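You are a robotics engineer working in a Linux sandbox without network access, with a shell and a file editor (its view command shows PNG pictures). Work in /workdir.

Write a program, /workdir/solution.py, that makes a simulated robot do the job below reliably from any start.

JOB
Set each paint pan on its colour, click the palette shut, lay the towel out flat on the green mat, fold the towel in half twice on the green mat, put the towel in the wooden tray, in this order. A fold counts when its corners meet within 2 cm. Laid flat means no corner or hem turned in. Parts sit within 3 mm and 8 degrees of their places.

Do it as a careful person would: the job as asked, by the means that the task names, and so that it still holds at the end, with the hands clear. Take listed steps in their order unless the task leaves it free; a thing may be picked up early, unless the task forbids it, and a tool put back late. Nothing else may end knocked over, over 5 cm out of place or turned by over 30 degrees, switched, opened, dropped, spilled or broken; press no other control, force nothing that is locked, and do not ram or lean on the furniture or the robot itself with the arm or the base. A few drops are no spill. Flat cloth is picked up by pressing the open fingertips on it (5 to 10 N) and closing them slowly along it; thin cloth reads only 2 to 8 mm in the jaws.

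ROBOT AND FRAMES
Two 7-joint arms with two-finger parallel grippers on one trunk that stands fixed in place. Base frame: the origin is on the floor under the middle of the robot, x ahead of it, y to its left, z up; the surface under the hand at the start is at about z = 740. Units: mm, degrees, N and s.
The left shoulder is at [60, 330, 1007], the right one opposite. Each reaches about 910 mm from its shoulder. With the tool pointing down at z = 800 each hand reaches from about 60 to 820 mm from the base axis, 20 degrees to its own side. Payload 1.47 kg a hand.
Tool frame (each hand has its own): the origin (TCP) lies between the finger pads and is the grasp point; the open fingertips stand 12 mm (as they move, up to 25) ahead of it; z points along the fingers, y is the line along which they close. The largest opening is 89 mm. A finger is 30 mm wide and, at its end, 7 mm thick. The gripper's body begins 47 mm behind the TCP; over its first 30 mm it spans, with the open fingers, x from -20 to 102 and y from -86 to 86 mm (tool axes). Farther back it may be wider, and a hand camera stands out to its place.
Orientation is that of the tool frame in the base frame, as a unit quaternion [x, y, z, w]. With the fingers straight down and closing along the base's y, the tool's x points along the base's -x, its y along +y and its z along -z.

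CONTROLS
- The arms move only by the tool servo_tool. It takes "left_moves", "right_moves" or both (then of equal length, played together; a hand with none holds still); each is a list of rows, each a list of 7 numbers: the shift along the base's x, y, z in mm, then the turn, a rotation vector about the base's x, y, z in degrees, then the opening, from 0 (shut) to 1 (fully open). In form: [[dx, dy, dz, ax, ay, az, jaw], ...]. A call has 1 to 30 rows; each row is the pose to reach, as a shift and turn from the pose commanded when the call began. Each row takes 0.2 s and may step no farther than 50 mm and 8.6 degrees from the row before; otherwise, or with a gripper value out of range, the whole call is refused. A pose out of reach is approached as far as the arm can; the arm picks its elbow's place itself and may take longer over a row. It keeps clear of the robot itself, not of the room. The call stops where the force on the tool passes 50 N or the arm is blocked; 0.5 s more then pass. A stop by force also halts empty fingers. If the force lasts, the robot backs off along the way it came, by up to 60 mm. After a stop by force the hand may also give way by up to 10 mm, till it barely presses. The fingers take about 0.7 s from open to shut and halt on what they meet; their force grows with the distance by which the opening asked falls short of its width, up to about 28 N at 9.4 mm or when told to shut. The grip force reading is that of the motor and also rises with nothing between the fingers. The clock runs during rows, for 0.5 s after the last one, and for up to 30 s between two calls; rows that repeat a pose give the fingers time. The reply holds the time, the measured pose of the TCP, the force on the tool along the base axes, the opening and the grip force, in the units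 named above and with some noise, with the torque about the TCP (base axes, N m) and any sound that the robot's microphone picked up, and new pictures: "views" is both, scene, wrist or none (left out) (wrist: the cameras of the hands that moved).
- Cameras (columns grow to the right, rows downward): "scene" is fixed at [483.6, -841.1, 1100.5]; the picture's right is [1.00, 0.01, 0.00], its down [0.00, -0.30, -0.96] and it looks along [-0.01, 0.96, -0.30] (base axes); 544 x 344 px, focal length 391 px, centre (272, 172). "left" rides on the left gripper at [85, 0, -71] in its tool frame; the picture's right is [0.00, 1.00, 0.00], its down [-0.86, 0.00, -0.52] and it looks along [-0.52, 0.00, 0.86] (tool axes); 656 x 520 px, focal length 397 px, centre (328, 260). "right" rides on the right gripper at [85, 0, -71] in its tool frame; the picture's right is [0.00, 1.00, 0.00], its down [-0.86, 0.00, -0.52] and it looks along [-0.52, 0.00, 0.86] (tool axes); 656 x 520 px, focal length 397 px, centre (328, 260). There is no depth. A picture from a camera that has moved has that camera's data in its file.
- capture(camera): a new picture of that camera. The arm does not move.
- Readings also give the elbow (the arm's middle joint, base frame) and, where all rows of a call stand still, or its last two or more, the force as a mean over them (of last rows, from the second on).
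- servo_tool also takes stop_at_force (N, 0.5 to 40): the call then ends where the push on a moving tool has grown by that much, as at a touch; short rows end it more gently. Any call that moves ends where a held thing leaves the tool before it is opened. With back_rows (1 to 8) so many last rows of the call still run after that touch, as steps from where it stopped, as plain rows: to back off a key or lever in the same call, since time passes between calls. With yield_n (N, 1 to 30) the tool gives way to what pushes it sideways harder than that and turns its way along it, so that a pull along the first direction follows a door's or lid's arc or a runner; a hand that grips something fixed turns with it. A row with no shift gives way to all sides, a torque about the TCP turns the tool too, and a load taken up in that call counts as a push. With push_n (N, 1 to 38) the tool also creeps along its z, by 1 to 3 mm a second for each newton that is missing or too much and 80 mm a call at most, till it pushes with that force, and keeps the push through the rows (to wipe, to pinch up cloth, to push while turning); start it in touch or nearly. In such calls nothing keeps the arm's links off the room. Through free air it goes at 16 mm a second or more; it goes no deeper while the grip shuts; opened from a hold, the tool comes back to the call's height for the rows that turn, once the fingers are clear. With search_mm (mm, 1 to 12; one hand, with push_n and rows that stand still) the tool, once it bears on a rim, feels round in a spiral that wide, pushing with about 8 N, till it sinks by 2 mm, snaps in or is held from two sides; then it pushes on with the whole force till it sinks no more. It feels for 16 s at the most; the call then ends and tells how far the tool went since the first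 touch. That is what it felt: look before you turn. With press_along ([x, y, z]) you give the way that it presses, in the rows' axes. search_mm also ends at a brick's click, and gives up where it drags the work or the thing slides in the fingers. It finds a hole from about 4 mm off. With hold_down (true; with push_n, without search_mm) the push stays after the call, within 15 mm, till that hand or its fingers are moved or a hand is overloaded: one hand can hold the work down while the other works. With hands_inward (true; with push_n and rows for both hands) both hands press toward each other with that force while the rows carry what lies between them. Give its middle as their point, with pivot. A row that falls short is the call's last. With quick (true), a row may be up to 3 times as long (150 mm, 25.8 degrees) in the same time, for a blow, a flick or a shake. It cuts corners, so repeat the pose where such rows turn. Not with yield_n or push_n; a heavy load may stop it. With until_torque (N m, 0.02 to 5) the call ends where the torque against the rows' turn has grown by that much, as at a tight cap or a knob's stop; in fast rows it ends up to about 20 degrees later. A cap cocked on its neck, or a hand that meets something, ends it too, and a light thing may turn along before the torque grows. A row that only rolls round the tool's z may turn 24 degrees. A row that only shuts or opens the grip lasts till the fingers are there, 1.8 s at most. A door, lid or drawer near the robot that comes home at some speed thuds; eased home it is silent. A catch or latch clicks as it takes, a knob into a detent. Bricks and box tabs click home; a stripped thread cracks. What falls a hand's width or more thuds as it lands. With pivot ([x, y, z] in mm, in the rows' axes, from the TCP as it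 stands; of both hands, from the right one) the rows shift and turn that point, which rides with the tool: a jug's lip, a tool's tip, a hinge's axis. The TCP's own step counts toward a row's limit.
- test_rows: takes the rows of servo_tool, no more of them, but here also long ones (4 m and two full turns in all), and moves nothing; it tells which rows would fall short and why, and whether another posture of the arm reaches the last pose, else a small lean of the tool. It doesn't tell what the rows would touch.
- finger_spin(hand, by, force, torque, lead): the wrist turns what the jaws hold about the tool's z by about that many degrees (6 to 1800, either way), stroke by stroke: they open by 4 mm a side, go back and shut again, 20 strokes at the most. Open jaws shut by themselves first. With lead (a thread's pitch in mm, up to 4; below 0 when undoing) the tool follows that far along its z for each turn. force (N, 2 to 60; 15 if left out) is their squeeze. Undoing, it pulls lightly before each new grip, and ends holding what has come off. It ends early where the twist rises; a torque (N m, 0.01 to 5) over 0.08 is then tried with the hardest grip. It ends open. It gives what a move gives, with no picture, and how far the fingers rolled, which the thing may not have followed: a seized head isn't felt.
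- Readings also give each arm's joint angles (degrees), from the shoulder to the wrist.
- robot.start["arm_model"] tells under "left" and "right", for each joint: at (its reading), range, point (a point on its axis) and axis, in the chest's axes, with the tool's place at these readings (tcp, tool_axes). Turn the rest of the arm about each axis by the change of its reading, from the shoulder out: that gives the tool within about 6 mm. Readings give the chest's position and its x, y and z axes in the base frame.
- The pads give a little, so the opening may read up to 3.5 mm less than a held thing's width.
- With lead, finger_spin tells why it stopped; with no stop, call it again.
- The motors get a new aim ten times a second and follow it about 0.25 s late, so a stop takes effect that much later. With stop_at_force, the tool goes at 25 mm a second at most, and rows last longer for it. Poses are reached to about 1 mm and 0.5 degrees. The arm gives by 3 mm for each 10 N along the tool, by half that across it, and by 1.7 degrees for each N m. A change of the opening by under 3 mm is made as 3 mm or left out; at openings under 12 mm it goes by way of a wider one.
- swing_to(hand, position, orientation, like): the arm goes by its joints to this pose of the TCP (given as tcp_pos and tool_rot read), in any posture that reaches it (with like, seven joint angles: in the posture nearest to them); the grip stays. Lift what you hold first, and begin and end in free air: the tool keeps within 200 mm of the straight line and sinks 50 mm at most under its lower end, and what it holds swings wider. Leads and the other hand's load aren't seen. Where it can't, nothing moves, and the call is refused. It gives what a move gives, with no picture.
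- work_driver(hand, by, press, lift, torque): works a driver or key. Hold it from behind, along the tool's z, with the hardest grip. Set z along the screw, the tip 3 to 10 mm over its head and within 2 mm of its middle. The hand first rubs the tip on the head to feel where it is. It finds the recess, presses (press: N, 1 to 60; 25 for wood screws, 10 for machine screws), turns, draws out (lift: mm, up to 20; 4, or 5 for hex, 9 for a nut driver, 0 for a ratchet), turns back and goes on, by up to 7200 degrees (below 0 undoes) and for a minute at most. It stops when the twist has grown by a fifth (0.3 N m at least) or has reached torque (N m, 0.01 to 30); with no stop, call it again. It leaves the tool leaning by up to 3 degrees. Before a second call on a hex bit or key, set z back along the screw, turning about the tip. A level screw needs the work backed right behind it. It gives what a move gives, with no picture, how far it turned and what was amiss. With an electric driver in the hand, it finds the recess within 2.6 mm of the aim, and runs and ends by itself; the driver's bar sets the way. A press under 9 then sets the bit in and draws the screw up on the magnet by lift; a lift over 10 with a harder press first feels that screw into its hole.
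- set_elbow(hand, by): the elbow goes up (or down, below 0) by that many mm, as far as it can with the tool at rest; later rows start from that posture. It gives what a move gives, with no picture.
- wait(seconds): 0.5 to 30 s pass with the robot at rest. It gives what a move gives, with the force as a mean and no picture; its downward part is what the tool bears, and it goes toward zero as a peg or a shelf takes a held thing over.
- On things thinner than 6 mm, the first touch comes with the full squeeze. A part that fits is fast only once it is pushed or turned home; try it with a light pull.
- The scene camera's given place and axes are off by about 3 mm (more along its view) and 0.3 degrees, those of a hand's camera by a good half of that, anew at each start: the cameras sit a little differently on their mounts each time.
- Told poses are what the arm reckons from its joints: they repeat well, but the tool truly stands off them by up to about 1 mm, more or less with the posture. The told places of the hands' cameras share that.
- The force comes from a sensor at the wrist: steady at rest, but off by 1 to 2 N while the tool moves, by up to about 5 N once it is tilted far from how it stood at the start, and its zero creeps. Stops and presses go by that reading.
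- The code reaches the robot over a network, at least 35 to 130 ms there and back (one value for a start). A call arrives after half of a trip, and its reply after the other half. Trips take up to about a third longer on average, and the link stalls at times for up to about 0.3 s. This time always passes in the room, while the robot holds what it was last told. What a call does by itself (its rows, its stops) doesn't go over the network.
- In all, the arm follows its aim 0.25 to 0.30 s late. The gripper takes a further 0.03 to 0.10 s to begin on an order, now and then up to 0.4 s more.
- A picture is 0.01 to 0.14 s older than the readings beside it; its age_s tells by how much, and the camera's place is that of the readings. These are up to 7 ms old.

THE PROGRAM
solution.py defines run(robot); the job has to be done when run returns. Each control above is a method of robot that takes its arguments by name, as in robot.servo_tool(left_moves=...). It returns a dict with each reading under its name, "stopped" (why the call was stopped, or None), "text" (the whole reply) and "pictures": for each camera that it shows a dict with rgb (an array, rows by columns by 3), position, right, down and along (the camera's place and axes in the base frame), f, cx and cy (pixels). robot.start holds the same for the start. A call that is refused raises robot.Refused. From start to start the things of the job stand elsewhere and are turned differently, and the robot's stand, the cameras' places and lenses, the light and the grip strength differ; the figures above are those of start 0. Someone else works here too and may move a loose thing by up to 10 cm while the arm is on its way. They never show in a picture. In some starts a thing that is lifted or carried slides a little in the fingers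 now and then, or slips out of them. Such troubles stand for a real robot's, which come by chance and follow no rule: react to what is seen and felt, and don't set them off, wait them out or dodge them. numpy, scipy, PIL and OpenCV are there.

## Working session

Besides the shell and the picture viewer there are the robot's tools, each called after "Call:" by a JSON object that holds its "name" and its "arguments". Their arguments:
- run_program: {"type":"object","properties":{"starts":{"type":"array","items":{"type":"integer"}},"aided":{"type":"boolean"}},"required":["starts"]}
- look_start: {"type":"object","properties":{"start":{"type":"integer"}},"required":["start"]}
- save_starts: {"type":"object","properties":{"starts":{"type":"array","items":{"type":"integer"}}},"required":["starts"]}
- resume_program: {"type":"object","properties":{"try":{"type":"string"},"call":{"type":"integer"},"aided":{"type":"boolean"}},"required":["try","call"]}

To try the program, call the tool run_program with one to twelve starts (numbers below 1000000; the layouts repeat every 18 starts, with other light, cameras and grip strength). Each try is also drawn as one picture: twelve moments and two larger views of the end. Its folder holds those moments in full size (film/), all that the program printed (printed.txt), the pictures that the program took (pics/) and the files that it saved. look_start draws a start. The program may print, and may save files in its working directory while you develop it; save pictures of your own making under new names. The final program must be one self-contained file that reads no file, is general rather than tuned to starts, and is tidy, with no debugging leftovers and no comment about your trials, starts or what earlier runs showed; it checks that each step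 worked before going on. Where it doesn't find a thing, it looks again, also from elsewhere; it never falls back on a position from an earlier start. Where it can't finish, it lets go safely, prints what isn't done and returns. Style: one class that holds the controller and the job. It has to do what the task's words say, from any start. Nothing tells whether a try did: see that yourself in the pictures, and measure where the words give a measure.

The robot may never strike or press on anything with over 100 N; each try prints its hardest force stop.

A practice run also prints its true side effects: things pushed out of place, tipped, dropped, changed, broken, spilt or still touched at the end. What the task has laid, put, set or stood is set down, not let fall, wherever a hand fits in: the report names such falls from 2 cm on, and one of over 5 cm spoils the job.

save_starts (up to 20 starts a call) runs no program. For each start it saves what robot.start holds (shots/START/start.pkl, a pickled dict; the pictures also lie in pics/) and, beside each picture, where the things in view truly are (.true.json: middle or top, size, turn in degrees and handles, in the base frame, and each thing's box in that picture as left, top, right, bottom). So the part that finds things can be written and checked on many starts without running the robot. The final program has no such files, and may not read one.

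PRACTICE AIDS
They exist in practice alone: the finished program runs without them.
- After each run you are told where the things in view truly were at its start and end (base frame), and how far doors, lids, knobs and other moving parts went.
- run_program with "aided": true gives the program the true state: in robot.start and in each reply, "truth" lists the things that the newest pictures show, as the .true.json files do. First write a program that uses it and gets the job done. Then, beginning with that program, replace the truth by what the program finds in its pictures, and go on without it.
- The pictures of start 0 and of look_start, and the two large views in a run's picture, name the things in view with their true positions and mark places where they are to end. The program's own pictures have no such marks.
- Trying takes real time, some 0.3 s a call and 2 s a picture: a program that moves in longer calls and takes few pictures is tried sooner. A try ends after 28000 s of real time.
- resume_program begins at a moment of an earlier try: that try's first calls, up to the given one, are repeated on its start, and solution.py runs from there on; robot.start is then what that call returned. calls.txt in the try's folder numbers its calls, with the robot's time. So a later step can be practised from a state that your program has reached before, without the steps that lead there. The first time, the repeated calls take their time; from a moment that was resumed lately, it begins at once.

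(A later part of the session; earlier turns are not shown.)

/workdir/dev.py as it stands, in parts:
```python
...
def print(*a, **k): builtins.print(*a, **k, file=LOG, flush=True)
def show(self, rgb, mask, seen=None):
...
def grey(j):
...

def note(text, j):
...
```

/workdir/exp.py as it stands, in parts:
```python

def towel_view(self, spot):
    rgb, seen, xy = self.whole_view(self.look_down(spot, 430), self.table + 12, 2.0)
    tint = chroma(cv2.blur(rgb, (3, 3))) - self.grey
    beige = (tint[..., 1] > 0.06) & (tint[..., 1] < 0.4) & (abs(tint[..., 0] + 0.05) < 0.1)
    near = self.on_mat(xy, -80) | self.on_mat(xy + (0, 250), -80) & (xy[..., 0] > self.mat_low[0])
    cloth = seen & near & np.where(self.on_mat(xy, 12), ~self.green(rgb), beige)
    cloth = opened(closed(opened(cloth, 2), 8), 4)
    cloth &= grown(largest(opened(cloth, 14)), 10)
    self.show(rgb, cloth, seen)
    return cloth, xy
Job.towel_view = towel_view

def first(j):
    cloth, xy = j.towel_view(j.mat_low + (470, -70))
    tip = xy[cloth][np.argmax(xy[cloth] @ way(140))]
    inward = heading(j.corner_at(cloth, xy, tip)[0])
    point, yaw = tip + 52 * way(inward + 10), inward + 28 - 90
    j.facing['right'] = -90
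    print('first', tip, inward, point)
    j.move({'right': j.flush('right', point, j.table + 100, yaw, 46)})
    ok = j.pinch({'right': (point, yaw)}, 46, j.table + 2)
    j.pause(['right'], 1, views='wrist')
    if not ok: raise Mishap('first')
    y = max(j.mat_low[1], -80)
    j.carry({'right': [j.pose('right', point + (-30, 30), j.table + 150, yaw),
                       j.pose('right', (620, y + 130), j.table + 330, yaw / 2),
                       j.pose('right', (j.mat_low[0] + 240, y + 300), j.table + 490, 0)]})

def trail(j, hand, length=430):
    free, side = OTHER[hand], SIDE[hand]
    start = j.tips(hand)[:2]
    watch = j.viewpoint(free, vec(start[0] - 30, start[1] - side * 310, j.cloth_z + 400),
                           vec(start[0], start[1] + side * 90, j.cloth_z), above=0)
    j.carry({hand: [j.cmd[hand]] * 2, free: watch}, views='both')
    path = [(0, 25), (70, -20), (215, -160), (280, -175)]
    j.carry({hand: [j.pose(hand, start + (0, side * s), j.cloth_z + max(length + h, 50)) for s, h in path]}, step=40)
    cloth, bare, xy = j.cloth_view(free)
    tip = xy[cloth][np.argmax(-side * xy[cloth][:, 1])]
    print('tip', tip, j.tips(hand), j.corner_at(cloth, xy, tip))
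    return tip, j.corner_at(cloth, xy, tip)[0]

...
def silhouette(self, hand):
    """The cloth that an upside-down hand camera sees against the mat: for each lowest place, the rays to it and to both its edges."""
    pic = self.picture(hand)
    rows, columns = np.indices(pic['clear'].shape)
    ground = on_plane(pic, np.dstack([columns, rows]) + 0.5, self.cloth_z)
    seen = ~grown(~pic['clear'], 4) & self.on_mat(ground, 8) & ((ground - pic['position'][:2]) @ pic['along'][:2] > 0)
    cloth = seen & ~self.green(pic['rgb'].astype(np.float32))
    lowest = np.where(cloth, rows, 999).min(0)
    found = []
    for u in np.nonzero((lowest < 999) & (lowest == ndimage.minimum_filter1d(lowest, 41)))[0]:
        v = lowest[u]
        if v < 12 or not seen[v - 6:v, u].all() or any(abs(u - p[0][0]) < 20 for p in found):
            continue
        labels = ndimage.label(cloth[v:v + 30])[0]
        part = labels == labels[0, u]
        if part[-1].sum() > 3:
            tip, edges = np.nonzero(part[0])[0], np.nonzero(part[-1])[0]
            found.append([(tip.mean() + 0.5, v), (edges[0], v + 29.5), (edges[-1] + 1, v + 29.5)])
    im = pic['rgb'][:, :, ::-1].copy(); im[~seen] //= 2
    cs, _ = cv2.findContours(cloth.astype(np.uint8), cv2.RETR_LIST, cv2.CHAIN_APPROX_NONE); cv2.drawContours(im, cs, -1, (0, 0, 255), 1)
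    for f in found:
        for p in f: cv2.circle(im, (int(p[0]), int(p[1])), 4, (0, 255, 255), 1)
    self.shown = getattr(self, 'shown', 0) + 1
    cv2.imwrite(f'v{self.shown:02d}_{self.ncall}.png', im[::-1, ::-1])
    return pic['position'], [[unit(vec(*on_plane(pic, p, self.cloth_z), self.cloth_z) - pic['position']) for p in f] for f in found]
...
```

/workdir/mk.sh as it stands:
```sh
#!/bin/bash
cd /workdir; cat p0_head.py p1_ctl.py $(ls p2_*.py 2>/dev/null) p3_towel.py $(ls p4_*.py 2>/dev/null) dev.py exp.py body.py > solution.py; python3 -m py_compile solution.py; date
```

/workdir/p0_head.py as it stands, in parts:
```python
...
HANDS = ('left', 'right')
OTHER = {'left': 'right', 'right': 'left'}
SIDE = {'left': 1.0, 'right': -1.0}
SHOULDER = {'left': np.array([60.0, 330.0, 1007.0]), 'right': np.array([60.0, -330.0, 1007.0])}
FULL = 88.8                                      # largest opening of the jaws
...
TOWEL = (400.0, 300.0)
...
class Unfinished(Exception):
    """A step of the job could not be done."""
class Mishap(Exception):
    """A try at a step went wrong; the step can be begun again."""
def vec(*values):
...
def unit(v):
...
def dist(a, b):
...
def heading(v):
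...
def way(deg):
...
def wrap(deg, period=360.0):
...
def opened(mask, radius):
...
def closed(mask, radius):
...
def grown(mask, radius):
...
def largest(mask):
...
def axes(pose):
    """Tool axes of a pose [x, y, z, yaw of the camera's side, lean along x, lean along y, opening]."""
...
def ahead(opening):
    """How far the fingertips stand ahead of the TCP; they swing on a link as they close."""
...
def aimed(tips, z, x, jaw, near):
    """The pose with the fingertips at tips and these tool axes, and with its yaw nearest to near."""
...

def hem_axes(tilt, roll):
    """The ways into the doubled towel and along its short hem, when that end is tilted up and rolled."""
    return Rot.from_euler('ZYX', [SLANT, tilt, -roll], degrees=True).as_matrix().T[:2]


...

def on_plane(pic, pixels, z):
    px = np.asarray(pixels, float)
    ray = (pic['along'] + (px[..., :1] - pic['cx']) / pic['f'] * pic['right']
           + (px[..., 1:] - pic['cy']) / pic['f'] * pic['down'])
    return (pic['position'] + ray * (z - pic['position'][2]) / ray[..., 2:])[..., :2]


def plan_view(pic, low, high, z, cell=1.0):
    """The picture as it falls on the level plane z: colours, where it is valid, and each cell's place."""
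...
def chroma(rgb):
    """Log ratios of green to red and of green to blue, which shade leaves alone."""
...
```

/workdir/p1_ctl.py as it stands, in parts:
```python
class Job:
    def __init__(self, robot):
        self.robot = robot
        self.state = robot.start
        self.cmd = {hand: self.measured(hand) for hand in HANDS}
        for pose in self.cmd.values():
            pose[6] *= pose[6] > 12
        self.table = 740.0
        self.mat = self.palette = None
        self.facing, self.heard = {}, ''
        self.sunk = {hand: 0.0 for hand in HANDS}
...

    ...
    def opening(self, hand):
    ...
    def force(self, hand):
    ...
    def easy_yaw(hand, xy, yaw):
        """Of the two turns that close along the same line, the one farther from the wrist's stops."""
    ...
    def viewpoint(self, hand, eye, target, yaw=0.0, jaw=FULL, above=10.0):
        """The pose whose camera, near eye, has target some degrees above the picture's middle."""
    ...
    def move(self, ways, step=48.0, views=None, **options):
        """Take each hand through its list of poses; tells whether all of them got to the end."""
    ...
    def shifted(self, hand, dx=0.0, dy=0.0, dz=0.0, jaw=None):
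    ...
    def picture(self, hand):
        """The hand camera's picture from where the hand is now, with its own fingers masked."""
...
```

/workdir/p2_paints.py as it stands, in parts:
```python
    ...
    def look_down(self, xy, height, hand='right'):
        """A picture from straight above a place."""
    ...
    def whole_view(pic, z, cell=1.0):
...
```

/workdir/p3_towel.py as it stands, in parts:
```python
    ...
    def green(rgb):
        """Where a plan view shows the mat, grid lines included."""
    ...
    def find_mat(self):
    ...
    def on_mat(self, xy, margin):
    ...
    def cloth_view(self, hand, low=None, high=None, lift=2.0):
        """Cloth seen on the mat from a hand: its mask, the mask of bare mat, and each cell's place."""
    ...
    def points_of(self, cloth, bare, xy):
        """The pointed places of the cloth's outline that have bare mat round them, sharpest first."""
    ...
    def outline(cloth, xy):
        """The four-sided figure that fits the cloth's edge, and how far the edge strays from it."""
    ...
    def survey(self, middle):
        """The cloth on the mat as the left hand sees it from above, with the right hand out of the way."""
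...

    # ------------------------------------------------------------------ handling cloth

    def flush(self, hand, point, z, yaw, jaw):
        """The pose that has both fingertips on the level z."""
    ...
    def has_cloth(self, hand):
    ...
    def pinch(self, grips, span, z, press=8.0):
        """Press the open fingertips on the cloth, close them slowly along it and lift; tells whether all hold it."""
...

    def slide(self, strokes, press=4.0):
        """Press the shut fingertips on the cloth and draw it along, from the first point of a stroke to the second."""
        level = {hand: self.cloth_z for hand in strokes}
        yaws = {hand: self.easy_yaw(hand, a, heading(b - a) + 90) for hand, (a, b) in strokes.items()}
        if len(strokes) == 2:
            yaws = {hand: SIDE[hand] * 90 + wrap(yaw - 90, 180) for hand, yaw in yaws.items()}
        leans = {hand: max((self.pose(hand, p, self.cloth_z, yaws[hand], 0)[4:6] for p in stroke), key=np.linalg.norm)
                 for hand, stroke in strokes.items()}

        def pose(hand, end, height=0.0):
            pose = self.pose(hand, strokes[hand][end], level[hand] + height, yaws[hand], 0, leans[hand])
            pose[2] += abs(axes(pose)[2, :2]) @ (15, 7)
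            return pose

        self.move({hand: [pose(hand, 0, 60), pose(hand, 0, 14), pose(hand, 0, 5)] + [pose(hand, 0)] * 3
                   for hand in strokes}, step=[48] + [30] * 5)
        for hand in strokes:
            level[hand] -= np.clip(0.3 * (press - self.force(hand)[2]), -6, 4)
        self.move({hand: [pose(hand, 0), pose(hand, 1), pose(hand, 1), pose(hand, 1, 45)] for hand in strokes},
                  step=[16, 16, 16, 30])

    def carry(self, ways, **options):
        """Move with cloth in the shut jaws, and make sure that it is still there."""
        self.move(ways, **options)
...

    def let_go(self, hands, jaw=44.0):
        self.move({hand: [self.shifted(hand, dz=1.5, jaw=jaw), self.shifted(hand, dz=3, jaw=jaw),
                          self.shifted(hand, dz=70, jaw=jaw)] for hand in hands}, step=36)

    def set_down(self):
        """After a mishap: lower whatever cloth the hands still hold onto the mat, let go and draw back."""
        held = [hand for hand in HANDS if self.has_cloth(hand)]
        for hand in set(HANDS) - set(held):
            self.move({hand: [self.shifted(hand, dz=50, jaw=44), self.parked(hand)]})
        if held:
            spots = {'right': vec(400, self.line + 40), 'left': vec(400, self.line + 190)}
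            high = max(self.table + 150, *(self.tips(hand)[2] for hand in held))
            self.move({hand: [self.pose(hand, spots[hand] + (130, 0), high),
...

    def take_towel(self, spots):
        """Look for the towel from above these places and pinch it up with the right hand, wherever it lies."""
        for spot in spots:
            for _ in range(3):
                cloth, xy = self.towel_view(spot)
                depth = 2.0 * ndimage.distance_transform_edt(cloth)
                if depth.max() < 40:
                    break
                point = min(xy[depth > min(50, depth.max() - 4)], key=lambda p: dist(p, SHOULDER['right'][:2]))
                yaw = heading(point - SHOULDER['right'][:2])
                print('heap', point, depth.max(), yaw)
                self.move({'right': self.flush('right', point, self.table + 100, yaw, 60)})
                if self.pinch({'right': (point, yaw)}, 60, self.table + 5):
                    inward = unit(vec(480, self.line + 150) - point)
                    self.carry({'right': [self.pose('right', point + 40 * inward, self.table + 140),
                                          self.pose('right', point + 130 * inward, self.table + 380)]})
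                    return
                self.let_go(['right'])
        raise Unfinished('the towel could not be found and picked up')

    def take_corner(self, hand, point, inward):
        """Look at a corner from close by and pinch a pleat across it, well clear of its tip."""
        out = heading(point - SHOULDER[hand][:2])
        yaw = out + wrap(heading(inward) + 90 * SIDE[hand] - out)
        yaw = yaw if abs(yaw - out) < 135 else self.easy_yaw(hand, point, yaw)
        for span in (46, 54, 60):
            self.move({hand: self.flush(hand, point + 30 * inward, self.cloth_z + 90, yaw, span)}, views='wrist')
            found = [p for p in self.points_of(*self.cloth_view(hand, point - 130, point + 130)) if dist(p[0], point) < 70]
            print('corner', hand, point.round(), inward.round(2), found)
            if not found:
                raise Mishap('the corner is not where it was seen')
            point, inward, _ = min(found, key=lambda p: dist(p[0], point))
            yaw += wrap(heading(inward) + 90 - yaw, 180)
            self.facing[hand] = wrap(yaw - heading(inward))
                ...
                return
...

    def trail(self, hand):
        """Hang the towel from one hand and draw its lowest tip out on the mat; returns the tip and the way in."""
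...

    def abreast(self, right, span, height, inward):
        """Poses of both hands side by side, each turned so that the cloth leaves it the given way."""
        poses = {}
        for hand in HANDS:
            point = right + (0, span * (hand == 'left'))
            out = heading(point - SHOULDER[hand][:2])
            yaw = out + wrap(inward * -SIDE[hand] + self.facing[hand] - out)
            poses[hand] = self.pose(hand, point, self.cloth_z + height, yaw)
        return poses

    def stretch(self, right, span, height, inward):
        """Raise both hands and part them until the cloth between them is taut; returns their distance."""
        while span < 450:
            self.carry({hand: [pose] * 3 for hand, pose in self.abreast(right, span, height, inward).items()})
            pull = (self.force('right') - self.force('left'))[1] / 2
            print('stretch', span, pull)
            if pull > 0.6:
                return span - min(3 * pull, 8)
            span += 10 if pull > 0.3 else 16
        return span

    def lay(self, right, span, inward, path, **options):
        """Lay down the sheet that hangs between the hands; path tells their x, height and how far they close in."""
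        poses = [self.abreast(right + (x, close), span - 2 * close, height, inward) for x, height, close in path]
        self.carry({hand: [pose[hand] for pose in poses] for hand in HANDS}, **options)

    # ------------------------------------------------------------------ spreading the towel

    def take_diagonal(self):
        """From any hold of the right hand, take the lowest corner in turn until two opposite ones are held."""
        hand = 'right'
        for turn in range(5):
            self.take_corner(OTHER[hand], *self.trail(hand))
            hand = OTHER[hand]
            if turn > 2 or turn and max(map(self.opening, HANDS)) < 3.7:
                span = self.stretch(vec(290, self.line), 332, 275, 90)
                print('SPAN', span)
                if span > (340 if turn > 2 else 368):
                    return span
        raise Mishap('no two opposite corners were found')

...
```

View /workdir/tmp/m.png

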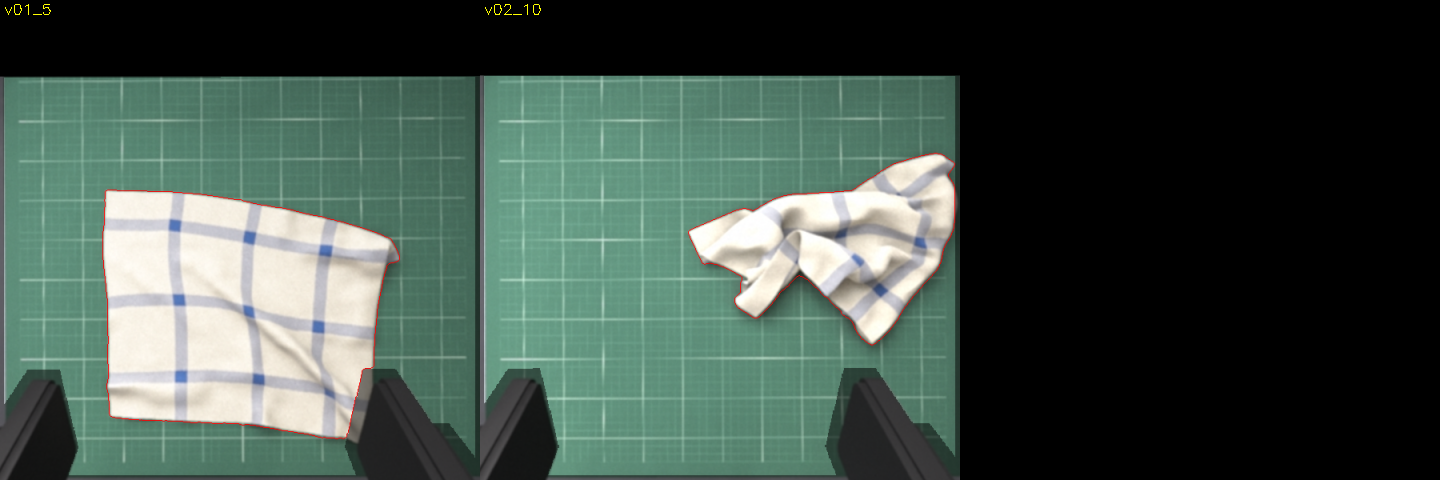

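```bash
cd /workdir; cp p3_towel.py tmp/p3_v2.py; cp exp.py tmp/exp060.py; : > exp.py; python3 - <<'E'
s=open('p3_towel.py').read()
def cut(s,a,b,new=''):
    i=s.index(a); k=s.index(b,i) if b else len(s)
    return s[:i]+new+s[k:]
s=cut(s,"    def towel_view(self","    # ------------------------------------------------------------------ handling cloth",'''    def towel_view(self, spot):
        """The towel, on the mat or off it, as the right hand sees it from above: its mask and each cell's place."""
        rgb, seen, xy = self.whole_view(self.look_down(spot, 430), self.table + 12, 2.0)
        tint = chroma(cv2.blur(rgb, (3, 3))) - self.grey
        beige = (tint[..., 1] > 0.06) & (tint[..., 1] < 0.4) & (abs(tint[..., 0] + 0.05) < 0.1)
        near = self.on_mat(xy, -80) | self.on_mat(xy + (0, 250), -80) & (xy[..., 0] > self.mat_low[0])
        cloth = seen & near & np.where(self.on_mat(xy, 12), ~self.green(rgb), beige)
        cloth = largest(opened(closed(opened(cloth, 2), 8), 14))
        self.show(rgb, cloth, seen)
        return cloth, xy

    def tips_in_view(self, hand):
        """Where hanging cloth ends in the upside-down picture of a hand: rays to each tip and to the edges above it."""
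        pic = self.picture(hand)
        rows, columns = np.indices(pic['clear'].shape)
        ground = on_plane(pic, np.dstack([columns, rows]) + 0.5, self.cloth_z)
        seen = ~grown(~pic['clear'], 4) & self.on_mat(ground, 8) & ((ground - pic['position'][:2]) @ pic['along'][:2] > 0)
        cloth = seen & ~self.green(pic['rgb'].astype(np.float32))
        ends = np.where(cloth, rows, len(rows)).min(0)
        found = []
        for u in np.argsort(ends)[:np.count_nonzero(ends < len(rows) - 30)]:
            v = ends[u]
            if v > ends[max(u - 20, 0):u + 21].min() or v < 12 or any(abs(u - tip[0]) < 20 for tip, _, _ in found):
                continue
            labels = ndimage.label(cloth[v:v + 30])[0]
            tip, edges = (np.nonzero(row == labels[0, u])[0] for row in labels[[0, -1]])
            if len(edges) > 3 and seen[v - 6, u - 6:u + 7].all():
                found.append([(tip.mean() + 0.5, v), (edges[0], v + 29.5), (edges[-1] + 1, v + 29.5)])
        self.show_tips(pic, cloth, seen, found)
        return pic['position'], [[ray_to(pic, pixel) for pixel in pixels] for pixels in found]

    def long_hem_side(self, hand):
        """Of a towel doubled along its diagonal: the end where the top half's long hem begins, told by the plaid."""
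        rgb, seen, xy = plan_view(self.picture(hand), self.mat_low, self.mat_high, self.cloth_z + 6)
        inner = ~grown(self.green(rgb) | ~seen | ~self.on_mat(xy, 5), 6)
        blue = ndimage.gaussian_filter(chroma(rgb)[..., 1], 2.5)
        slopes = (ndimage.sobel(blue, 0) + 1j * ndimage.sobel(blue, 1))[inner]
        score = (slopes ** 4 / (abs(slopes) ** 2 + 1e-9)).sum() / (abs(slopes) ** 2).sum()
        print('top side', hand, score, np.degrees(np.angle(score)) / 4)
        return -score.imag

''')
s=cut(s,"    def slide(self","    def carry(self",'''    def slide(self, strokes, press=4.0):
        """Press the fingertips on the cloth and draw it along, from the first point of a stroke to the second."""
        level = {hand: self.cloth_z for hand in strokes}
        yaws = {hand: self.easy_yaw(hand, a, heading(b - a)) for hand, (a, b) in strokes.items()}
        leans = {hand: max((self.pose(hand, p, self.cloth_z, yaws[hand], 13)[4:6] for p in stroke), key=np.linalg.norm)
                 for hand, stroke in strokes.items()}

        def pose(hand, end, height=0.0):
            pose = self.pose(hand, strokes[hand][end], level[hand] + height, yaws[hand], 13, leans[hand])
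            pose[2] += abs(axes(pose)[2, :2]) @ (15, 13)
            return pose

        self.move({hand: [pose(hand, 0, 60), pose(hand, 0, 14), pose(hand, 0, 5)] + [pose(hand, 0)] * 3
                   for hand in strokes}, step=[48] + [30] * 5)
        for hand in strokes:
            level[hand] -= np.clip(0.3 * (press - self.force(hand)[2]), -6, 4)
        self.move({hand: [pose(hand, 0), pose(hand, 1), pose(hand, 1), pose(hand, 1, 45)] for hand in strokes},
                  step=[16, 16, 16, 30])

''')
s=cut(s,"    def let_go(self","    def set_down(self",'''    def let_go(self, hands, jaw=44.0):
        """Open the jaws slowly and just over the mat, so that a pleat is drawn out, and rise."""
        def pose(hand, jaw, height, rub):
            yaw = self.cmd[hand][3]
            pose = self.pose(hand, self.tips(hand)[:2] + rub * way(yaw), self.tips(hand)[2] + height, yaw, jaw,
                             self.cmd[hand][4:6])
            return pose

        self.move({hand: [pose(hand, opening, 0, 0.6 * (-1) ** k) for k, opening in enumerate((*np.arange(14, jaw, 9), *[jaw] * 3))]
                   + [pose(hand, jaw, 7, 0), pose(hand, jaw, 70, 0)] for hand in hands}, step=36)

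''')
s=cut(s,"    def take_towel(self","    def take_corner(self",'''    def take_towel(self, spots):
        """Look for the towel from above these places and take it up with the right hand, wherever it lies.

        A fold at the side of a heap is only nipped, which creases it least; failing that, the cloth is pinched up.
        """
        for spot in spots:
            for attempt in range(3):
                cloth, xy = self.towel_view(spot)
                depth = 2.0 * ndimage.distance_transform_edt(cloth)
                if depth.max() < 40:
                    break
                if attempt:
                    point = min(xy[depth > min(50, depth.max() - 4)], key=lambda p: dist(p, SHOULDER['right'][:2]))
                else:
                    point = max(xy[(depth > 9) & (abs(xy[..., 0] - xy[cloth][:, 0].mean() + 10) < 5)], key=lambda p: p[1])
                yaw = heading(point - SHOULDER['right'][:2])
                print('heap', point, depth.max(), yaw)
                self.move({'right': self.flush('right', point, self.table + 100, yaw, 60)})
                if attempt:
                    self.pinch({'right': (point, yaw)}, 60, self.table + 5)
                else:
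                    self.move({'right': [self.flush('right', point, self.table + height, yaw, jaw)
                                         for jaw, height in ((60, 7), (45, 7), (30, 7), (15, 7), (0, 7), (0, 7), (0, 60))]}, step=30)
                if self.has_cloth('right'):
                    self.twist['right'] = 0.0
                    inward = unit(self.hang_at('right') + (100, 0) - point)
                    self.carry({'right': [self.pose('right', point + 40 * inward, self.table + 170),
                                          self.hanging('right', point + 150 * inward, 400)]})
                    return
                self.move({'right': self.shifted('right', dz=40, jaw=44)})
        raise Unfinished('the towel could not be found and picked up')

''')
s=cut(s,"    def trail(self","    def abreast(self",'''    def hang_at(self, hand):
        return vec(self.mat_low[0] + 300, max(self.mat_low[1] + 215 - 15 * SIDE[hand], 130))

    def hanging(self, hand, xy, height):
        """The pose in which the towel hangs from a hand that points outward."""
        out = heading(xy - SHOULDER[hand][:2])
        return self.pose(hand, xy + 19 * way(out), self.cloth_z + height, out + self.twist[hand], lean=50 * way(out))

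    def lowest_tip(self, hand, height):
        """Lower the hanging towel until the other hand sees its lowest tip from two places.

        Returns the tip, the way in which the cloth runs there, and the height of the hand that holds it.
        """
        free, spot, gaze = OTHER[hand], self.hang_at(hand), 50 * SIDE[hand]
        views = [sideways(vec(*(spot - 150 * way(gaze) + aside * way(gaze + 90)), self.cloth_z + 200), gaze, 63, FULL)
                 for aside in (-40, 40)]
        for _ in range(8):
            self.carry({hand: [self.hanging(hand, spot, height)] * 3, free: views[0]}, views='wrist')
            eye, tips = self.tips_in_view(free)
            if not tips:
                height -= 65
                continue
            self.move({free: views[1]}, views='wrist')
            views.reverse()
            second_eye, second_tips = self.tips_in_view(free)
            found = [[crossing(eye, u, second_eye, v) for u, v in zip(a, b)] for a in tips for b in second_tips]
            print('stereo', [[(p.round().tolist(), round(m, 1)) for p, m in f] for f in found])
            found = [[point for point, _ in f] for f in found if f[0][1] < 6 and dist(f[0][0][:2], spot) < 160]
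            if not found:
                height -= 25
                continue
            tip, a, b = min(found, key=lambda f: f[0][2])
            if tip[2] > self.cloth_z + 12:
                return tip, heading(b - a) if dist(a[:2], b[:2]) > 18 else gaze, height
            height += 55
        raise Mishap('the lowest corner of the towel is not to be seen')

    def take_lowest(self, hand, height):
        """The other hand takes the lowest corner by its faces; returns how far that hung from this one."""
        free = OTHER[hand]
        for turn in range(3):
            tip, run, height = self.lowest_tip(hand, height)
            off = wrap(run - 70 * SIDE[hand], 180)
            note(f'TIP {tip.round()} L {dist(tip, self.cmd[hand][:3]):.0f} off {off:.0f}', self)
            if abs(off) < 55 or turn == 2:
                break
            self.twist[hand] -= off - 180 * np.sign(off) * (abs(self.twist[hand] - off) > 120)
        length = dist(tip, self.cmd[hand][:3])
        point, azimuth = vec(*tip[:2], self.cloth_z + 139), 70 * SIDE[hand] + np.clip(off, -20, 20)
        self.carry({hand: self.shifted(hand, dz=point[2] - 14 - tip[2]),
                    free: [sideways(point, azimuth, pitch, 80, back) for pitch, back in ((30, 130), (5, 90), (5, 0))]},
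                   step=[48, 48, 30])
        self.carry({free: sideways(point, azimuth, 5, 0)})
        print('BITE', free, self.opening(free))
        self.facing[free], self.twist[free] = 180.0, 50 * SIDE[free]
        return length

    def pass_on(self, hand):
        """Raise the corner that the other hand has taken, and let go."""
        free = OTHER[hand]
        spot, aside = self.hang_at(free), vec(0, 110 * SIDE[free])
        self.carry({free: self.hanging(free, spot + aside, 400), hand: self.hanging(hand, spot - aside, 270)})
        self.move({hand: [self.shifted(hand, jaw=60), self.shifted(hand, dy=-aside[1], dz=60, jaw=60)]})

''')
s=cut(s,"    def abreast(self",None,'''    def abreast(self, right, span, height, inward):
        """Poses of both hands side by side, each turned so that the cloth leaves it the given way."""
        poses = {}
        for hand in HANDS:
            point = right + (0, span * (hand == 'left'))
            out = heading(point - SHOULDER[hand][:2])
            turn = wrap(inward * -SIDE[hand] + self.facing[hand] - out - 30 * SIDE[hand]) + 30 * SIDE[hand]
            poses[hand] = self.pose(hand, point, self.cloth_z + height, out + np.clip(turn, -165, 165))
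        return poses

    def stretch(self, right, spans, height, inward):
        """Raise both hands and part them until the cloth between them is taut; returns their distance."""
        for span in spans:
            self.carry({hand: [pose] * 3 for hand, pose in self.abreast(right, span, height, inward).items()})
            pull = (self.force('right') - self.force('left'))[1] / 2
            print('stretch', span, pull)
            if pull > 0.6:
                return span - min(3 * pull, 8)
        return span

    def lay(self, right, span, inward, path, **options):
        """Lay down the sheet that hangs between the hands; path tells their x, height and how far they close in."""
        poses = [self.abreast(right + (x, close), span - 2 * close, height, inward) for x, height, close in path]
        self.carry({hand: [pose[hand] for pose in poses] for hand in HANDS}, **options)

    # ------------------------------------------------------------------ spreading the towel

    def take_diagonal(self):
        """From any hold of the right hand, take the lowest corner in turn until two opposite ones are held."""
        hand, height = 'right', 480.0
        for turn in range(5):
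            if self.take_lowest(hand, height) > 440 and turn:
                return
            self.pass_on(hand)
            hand, height = OTHER[hand], 530.0
        raise Mishap('no two opposite corners were found')

    def take_long_hem(self):
        """Lay the towel down as a triangle, and let the hand that is nearer to the top half's corner take that."""
        right = vec(self.mat_low[0] + 425, self.line - 45)
        self.carry(self.abreast(right + (-200, 40), 340, 330, 90))
        span = self.stretch(right - (330, 0), (440, 452, 464), 280, 90)
        self.lay(right, span, 90, [(-280, 185, 0), (-160, 150, 0), (-40, 40, 0), (0, 4, 0)], step=36)
        poses = {hand: self.cmd[hand].copy() for hand in HANDS}
        self.lay(right, span, 0, [(0, 4, 0)], views='wrist')
        hand = 'right' if sum(map(self.long_hem_side, HANDS)) > 0 else 'left'
        self.move(poses)
        self.let_go([hand], 30)
        held = self.tips(OTHER[hand])[:2]
        middle = held + (-140, 260 * SIDE[hand])
        self.move({hand: self.viewpoint(hand, vec(*middle, self.cloth_z + 400), vec(*middle, self.cloth_z))}, views='wrist')
        self.long_hem_side(hand)
        points = [p for p in self.points_of(*self.cloth_view(hand))
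                  if p[0][0] < held[0] - 110 and 320 < dist(p[0], held) < 420]
        print(points)
        if not points:
            raise Mishap('the corner at the end of the long hem is hidden')
        point, inward, _ = max(points, key=lambda p: dist(p[0], held))
        if dist(point, held) < 378 or point[0] > held[0] - 215:
            along = way(SIDE[hand] * 130)
            self.slide({hand: (point + 22 * inward, held + 372 * along)}, 3)
            point, inward = held + 388 * along, way(-SIDE[hand] * 5)
        self.take_corner(hand, point, inward)
        self.carry(self.abreast(vec(held[0] - 60, self.line + 20), 300, 170, 45))

    def lay_by_hem(self, trailing):
        """Let the sheet hang by the long hem in the hands and lay it down trailing along x (1) or against it (-1)."""
        right, inward = vec(self.mat_low[0] + 290 - 150 * trailing, self.line), 90 - 45 * trailing
        span = self.stretch(right + (320 * trailing, 0), range(290, 370, 12), 320, inward)
        note(f'HEM {span}', self)
        path = [(330, 300, 0), (215, 215, 0), (55, 70, 0), (-25, 45, 0), (-25, 30, 0), (0, 1.5, 6)]
        self.lay(right, span, inward, np.multiply(path, (trailing, 1, 1)), step=[48, 36, 36, 30, 20, 14])
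        self.let_go(HANDS, 48)

    def free_hem(self, trailing, x):
        """Look at the towel: its corners, how far it is from flat, and the trailing corners with their ways in."""
        cloth, _, xy = self.survey((self.mat_low[0] + x, self.line + 160))
        quad, stray = self.outline(cloth, xy)
        print('quad', None if quad is None else quad.round().tolist(), stray)
        if quad is None:
            raise Mishap('the towel does not lie open')
        sides = np.linalg.norm(quad - np.roll(quad, 1, 0), axis=1)
        stray = max(stray, *abs(sides - np.tile(TOWEL, 2) + 6))
        note(f'sides {sides.round()} {stray:.0f}', self)
        ends = quad[[1, 2]] if trailing > 0 else quad[[0, 3]]
        along = heading(ends[1] - ends[0])
        if abs(dist(*ends) - TOWEL[0]) > 60:
            raise Mishap('the towel does not lie open')
        return quad, stray, {'right': (ends[0], way(along + 45 * trailing)), 'left': (ends[1], way(along + 135 * trailing))}

    def lay_out(self):
        """Lay the towel down by a long hem and draw it flat by the other one."""
        self.take_diagonal()
        self.take_long_hem()
        trailing = 1
        self.lay_by_hem(trailing)
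        corners = self.free_hem(trailing, 245)[2]
        starts = {hand: point + 31 * inward for hand, (point, inward) in corners.items()}
        middle, half = (starts['left'] + starts['right']) / 2, dist(*starts.values()) / 2 + 2
        middle += np.clip((self.mat_low[0] + 470, self.line + 160) - middle, (-140, -25), (140, 25))
        self.slide({hand: (starts[hand], middle + (0, half * SIDE[hand])) for hand in HANDS})
        quad, stray, corners = self.free_hem(trailing, 325)
        if stray < 14:
            return quad
        raise Mishap('the towel does not come to lie flat')
''')
open('p3_towel.py','w').write(s)

s=open('p0_head.py').read()
s=s.replace('''def hem_axes(''','''def sideways(point, azimuth, pitch, jaw, back=0.0):
    """The pose that points at a place from the side, with the camera underneath."""
    z, _, up = Rot.from_euler('ZY', [azimuth, pitch], degrees=True).as_matrix().T
    return aimed(point + (ahead(jaw) - back) * z, z, -up, jaw, azimuth - 180 * np.sign(azimuth))


def hem_axes(''')
s=s.replace('''def on_plane(pic, pixels, z):
    px = np.asarray(pixels, float)
    ray = (pic['along'] + (px[..., :1] - pic['cx']) / pic['f'] * pic['right']
           + (px[..., 1:] - pic['cy']) / pic['f'] * pic['down'])
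    return (pic['position'] + ray * (z - pic['position'][2]) / ray[..., 2:])[..., :2]
''','''def ray_to(pic, pixels):
    px = np.asarray(pixels, float)
    return (pic['along'] + (px[..., :1] - pic['cx']) / pic['f'] * pic['right']
            + (px[..., 1:] - pic['cy']) / pic['f'] * pic['down'])


def on_plane(pic, pixels, z):
    ray = ray_to(pic, pixels)
    return (pic['position'] + ray * (z - pic['position'][2]) / np.minimum(ray[..., 2:], -1e-6))[..., :2]


def crossing(a, u, b, v):
    """The point where the rays from a along u and from b along v come nearest, and by how much they miss."""
    s, t = np.linalg.lstsq(np.stack([u, -v], 1), b - a, rcond=None)[0]
    return (a + s * u + b + t * v) / 2, dist(a + s * u, b + t * v)
''')
open('p0_head.py','w').write(s)
s=open('p3_towel.py').read()
s=s.replace(" & self.on_mat(ground, 8) & ((ground - pic['position'][:2]) @ pic['along'][:2] > 0)"," & self.on_mat(ground, 8)")
open('p3_towel.py','w').write(s)
s=open('p1_ctl.py').read()
s=s.replace("self.facing, self.heard = {}, ''","self.facing, self.twist, self.heard = {}, {}, ''")
open('p1_ctl.py','w').write(s)
E
cat >> dev.py <<'E'

def show_tips(self, pic, cloth, seen, found):
    im = pic['rgb'][:, :, ::-1].copy(); im[~seen] //= 2
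    cs, _ = cv2.findContours(cloth.astype(np.uint8), cv2.RETR_LIST, cv2.CHAIN_APPROX_NONE); cv2.drawContours(im, cs, -1, (0, 0, 255), 1)
    for f in found:
        for p in f: cv2.circle(im, (int(p[0]), int(p[1])), 4, (0, 255, 255), 1)
    self.shown = getattr(self, 'shown', 0) + 1
    cv2.imwrite(f't{self.shown:02d}_{self.ncall}.png', im[::-1, ::-1][:330])
Job.show_tips = show_tips
E
cat > body.py <<'E'

def run(robot):
    j = Job(robot)
    j.find_mat(); grey(j)
    try:
        j.take_towel([j.mat_low + (500, -90)])
        j.lay_out()
        note('FLAT', j)
    except (Unfinished, Mishap) as e:
        builtins.print('UNFINISHED', e)
E
./mk.sh; grep -n "let_go\|on_plane" p2_paints.py p4_fold.py
```

```text
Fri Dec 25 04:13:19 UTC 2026
p4_fold.py:26:        self.let_go(['left'], 22)
```

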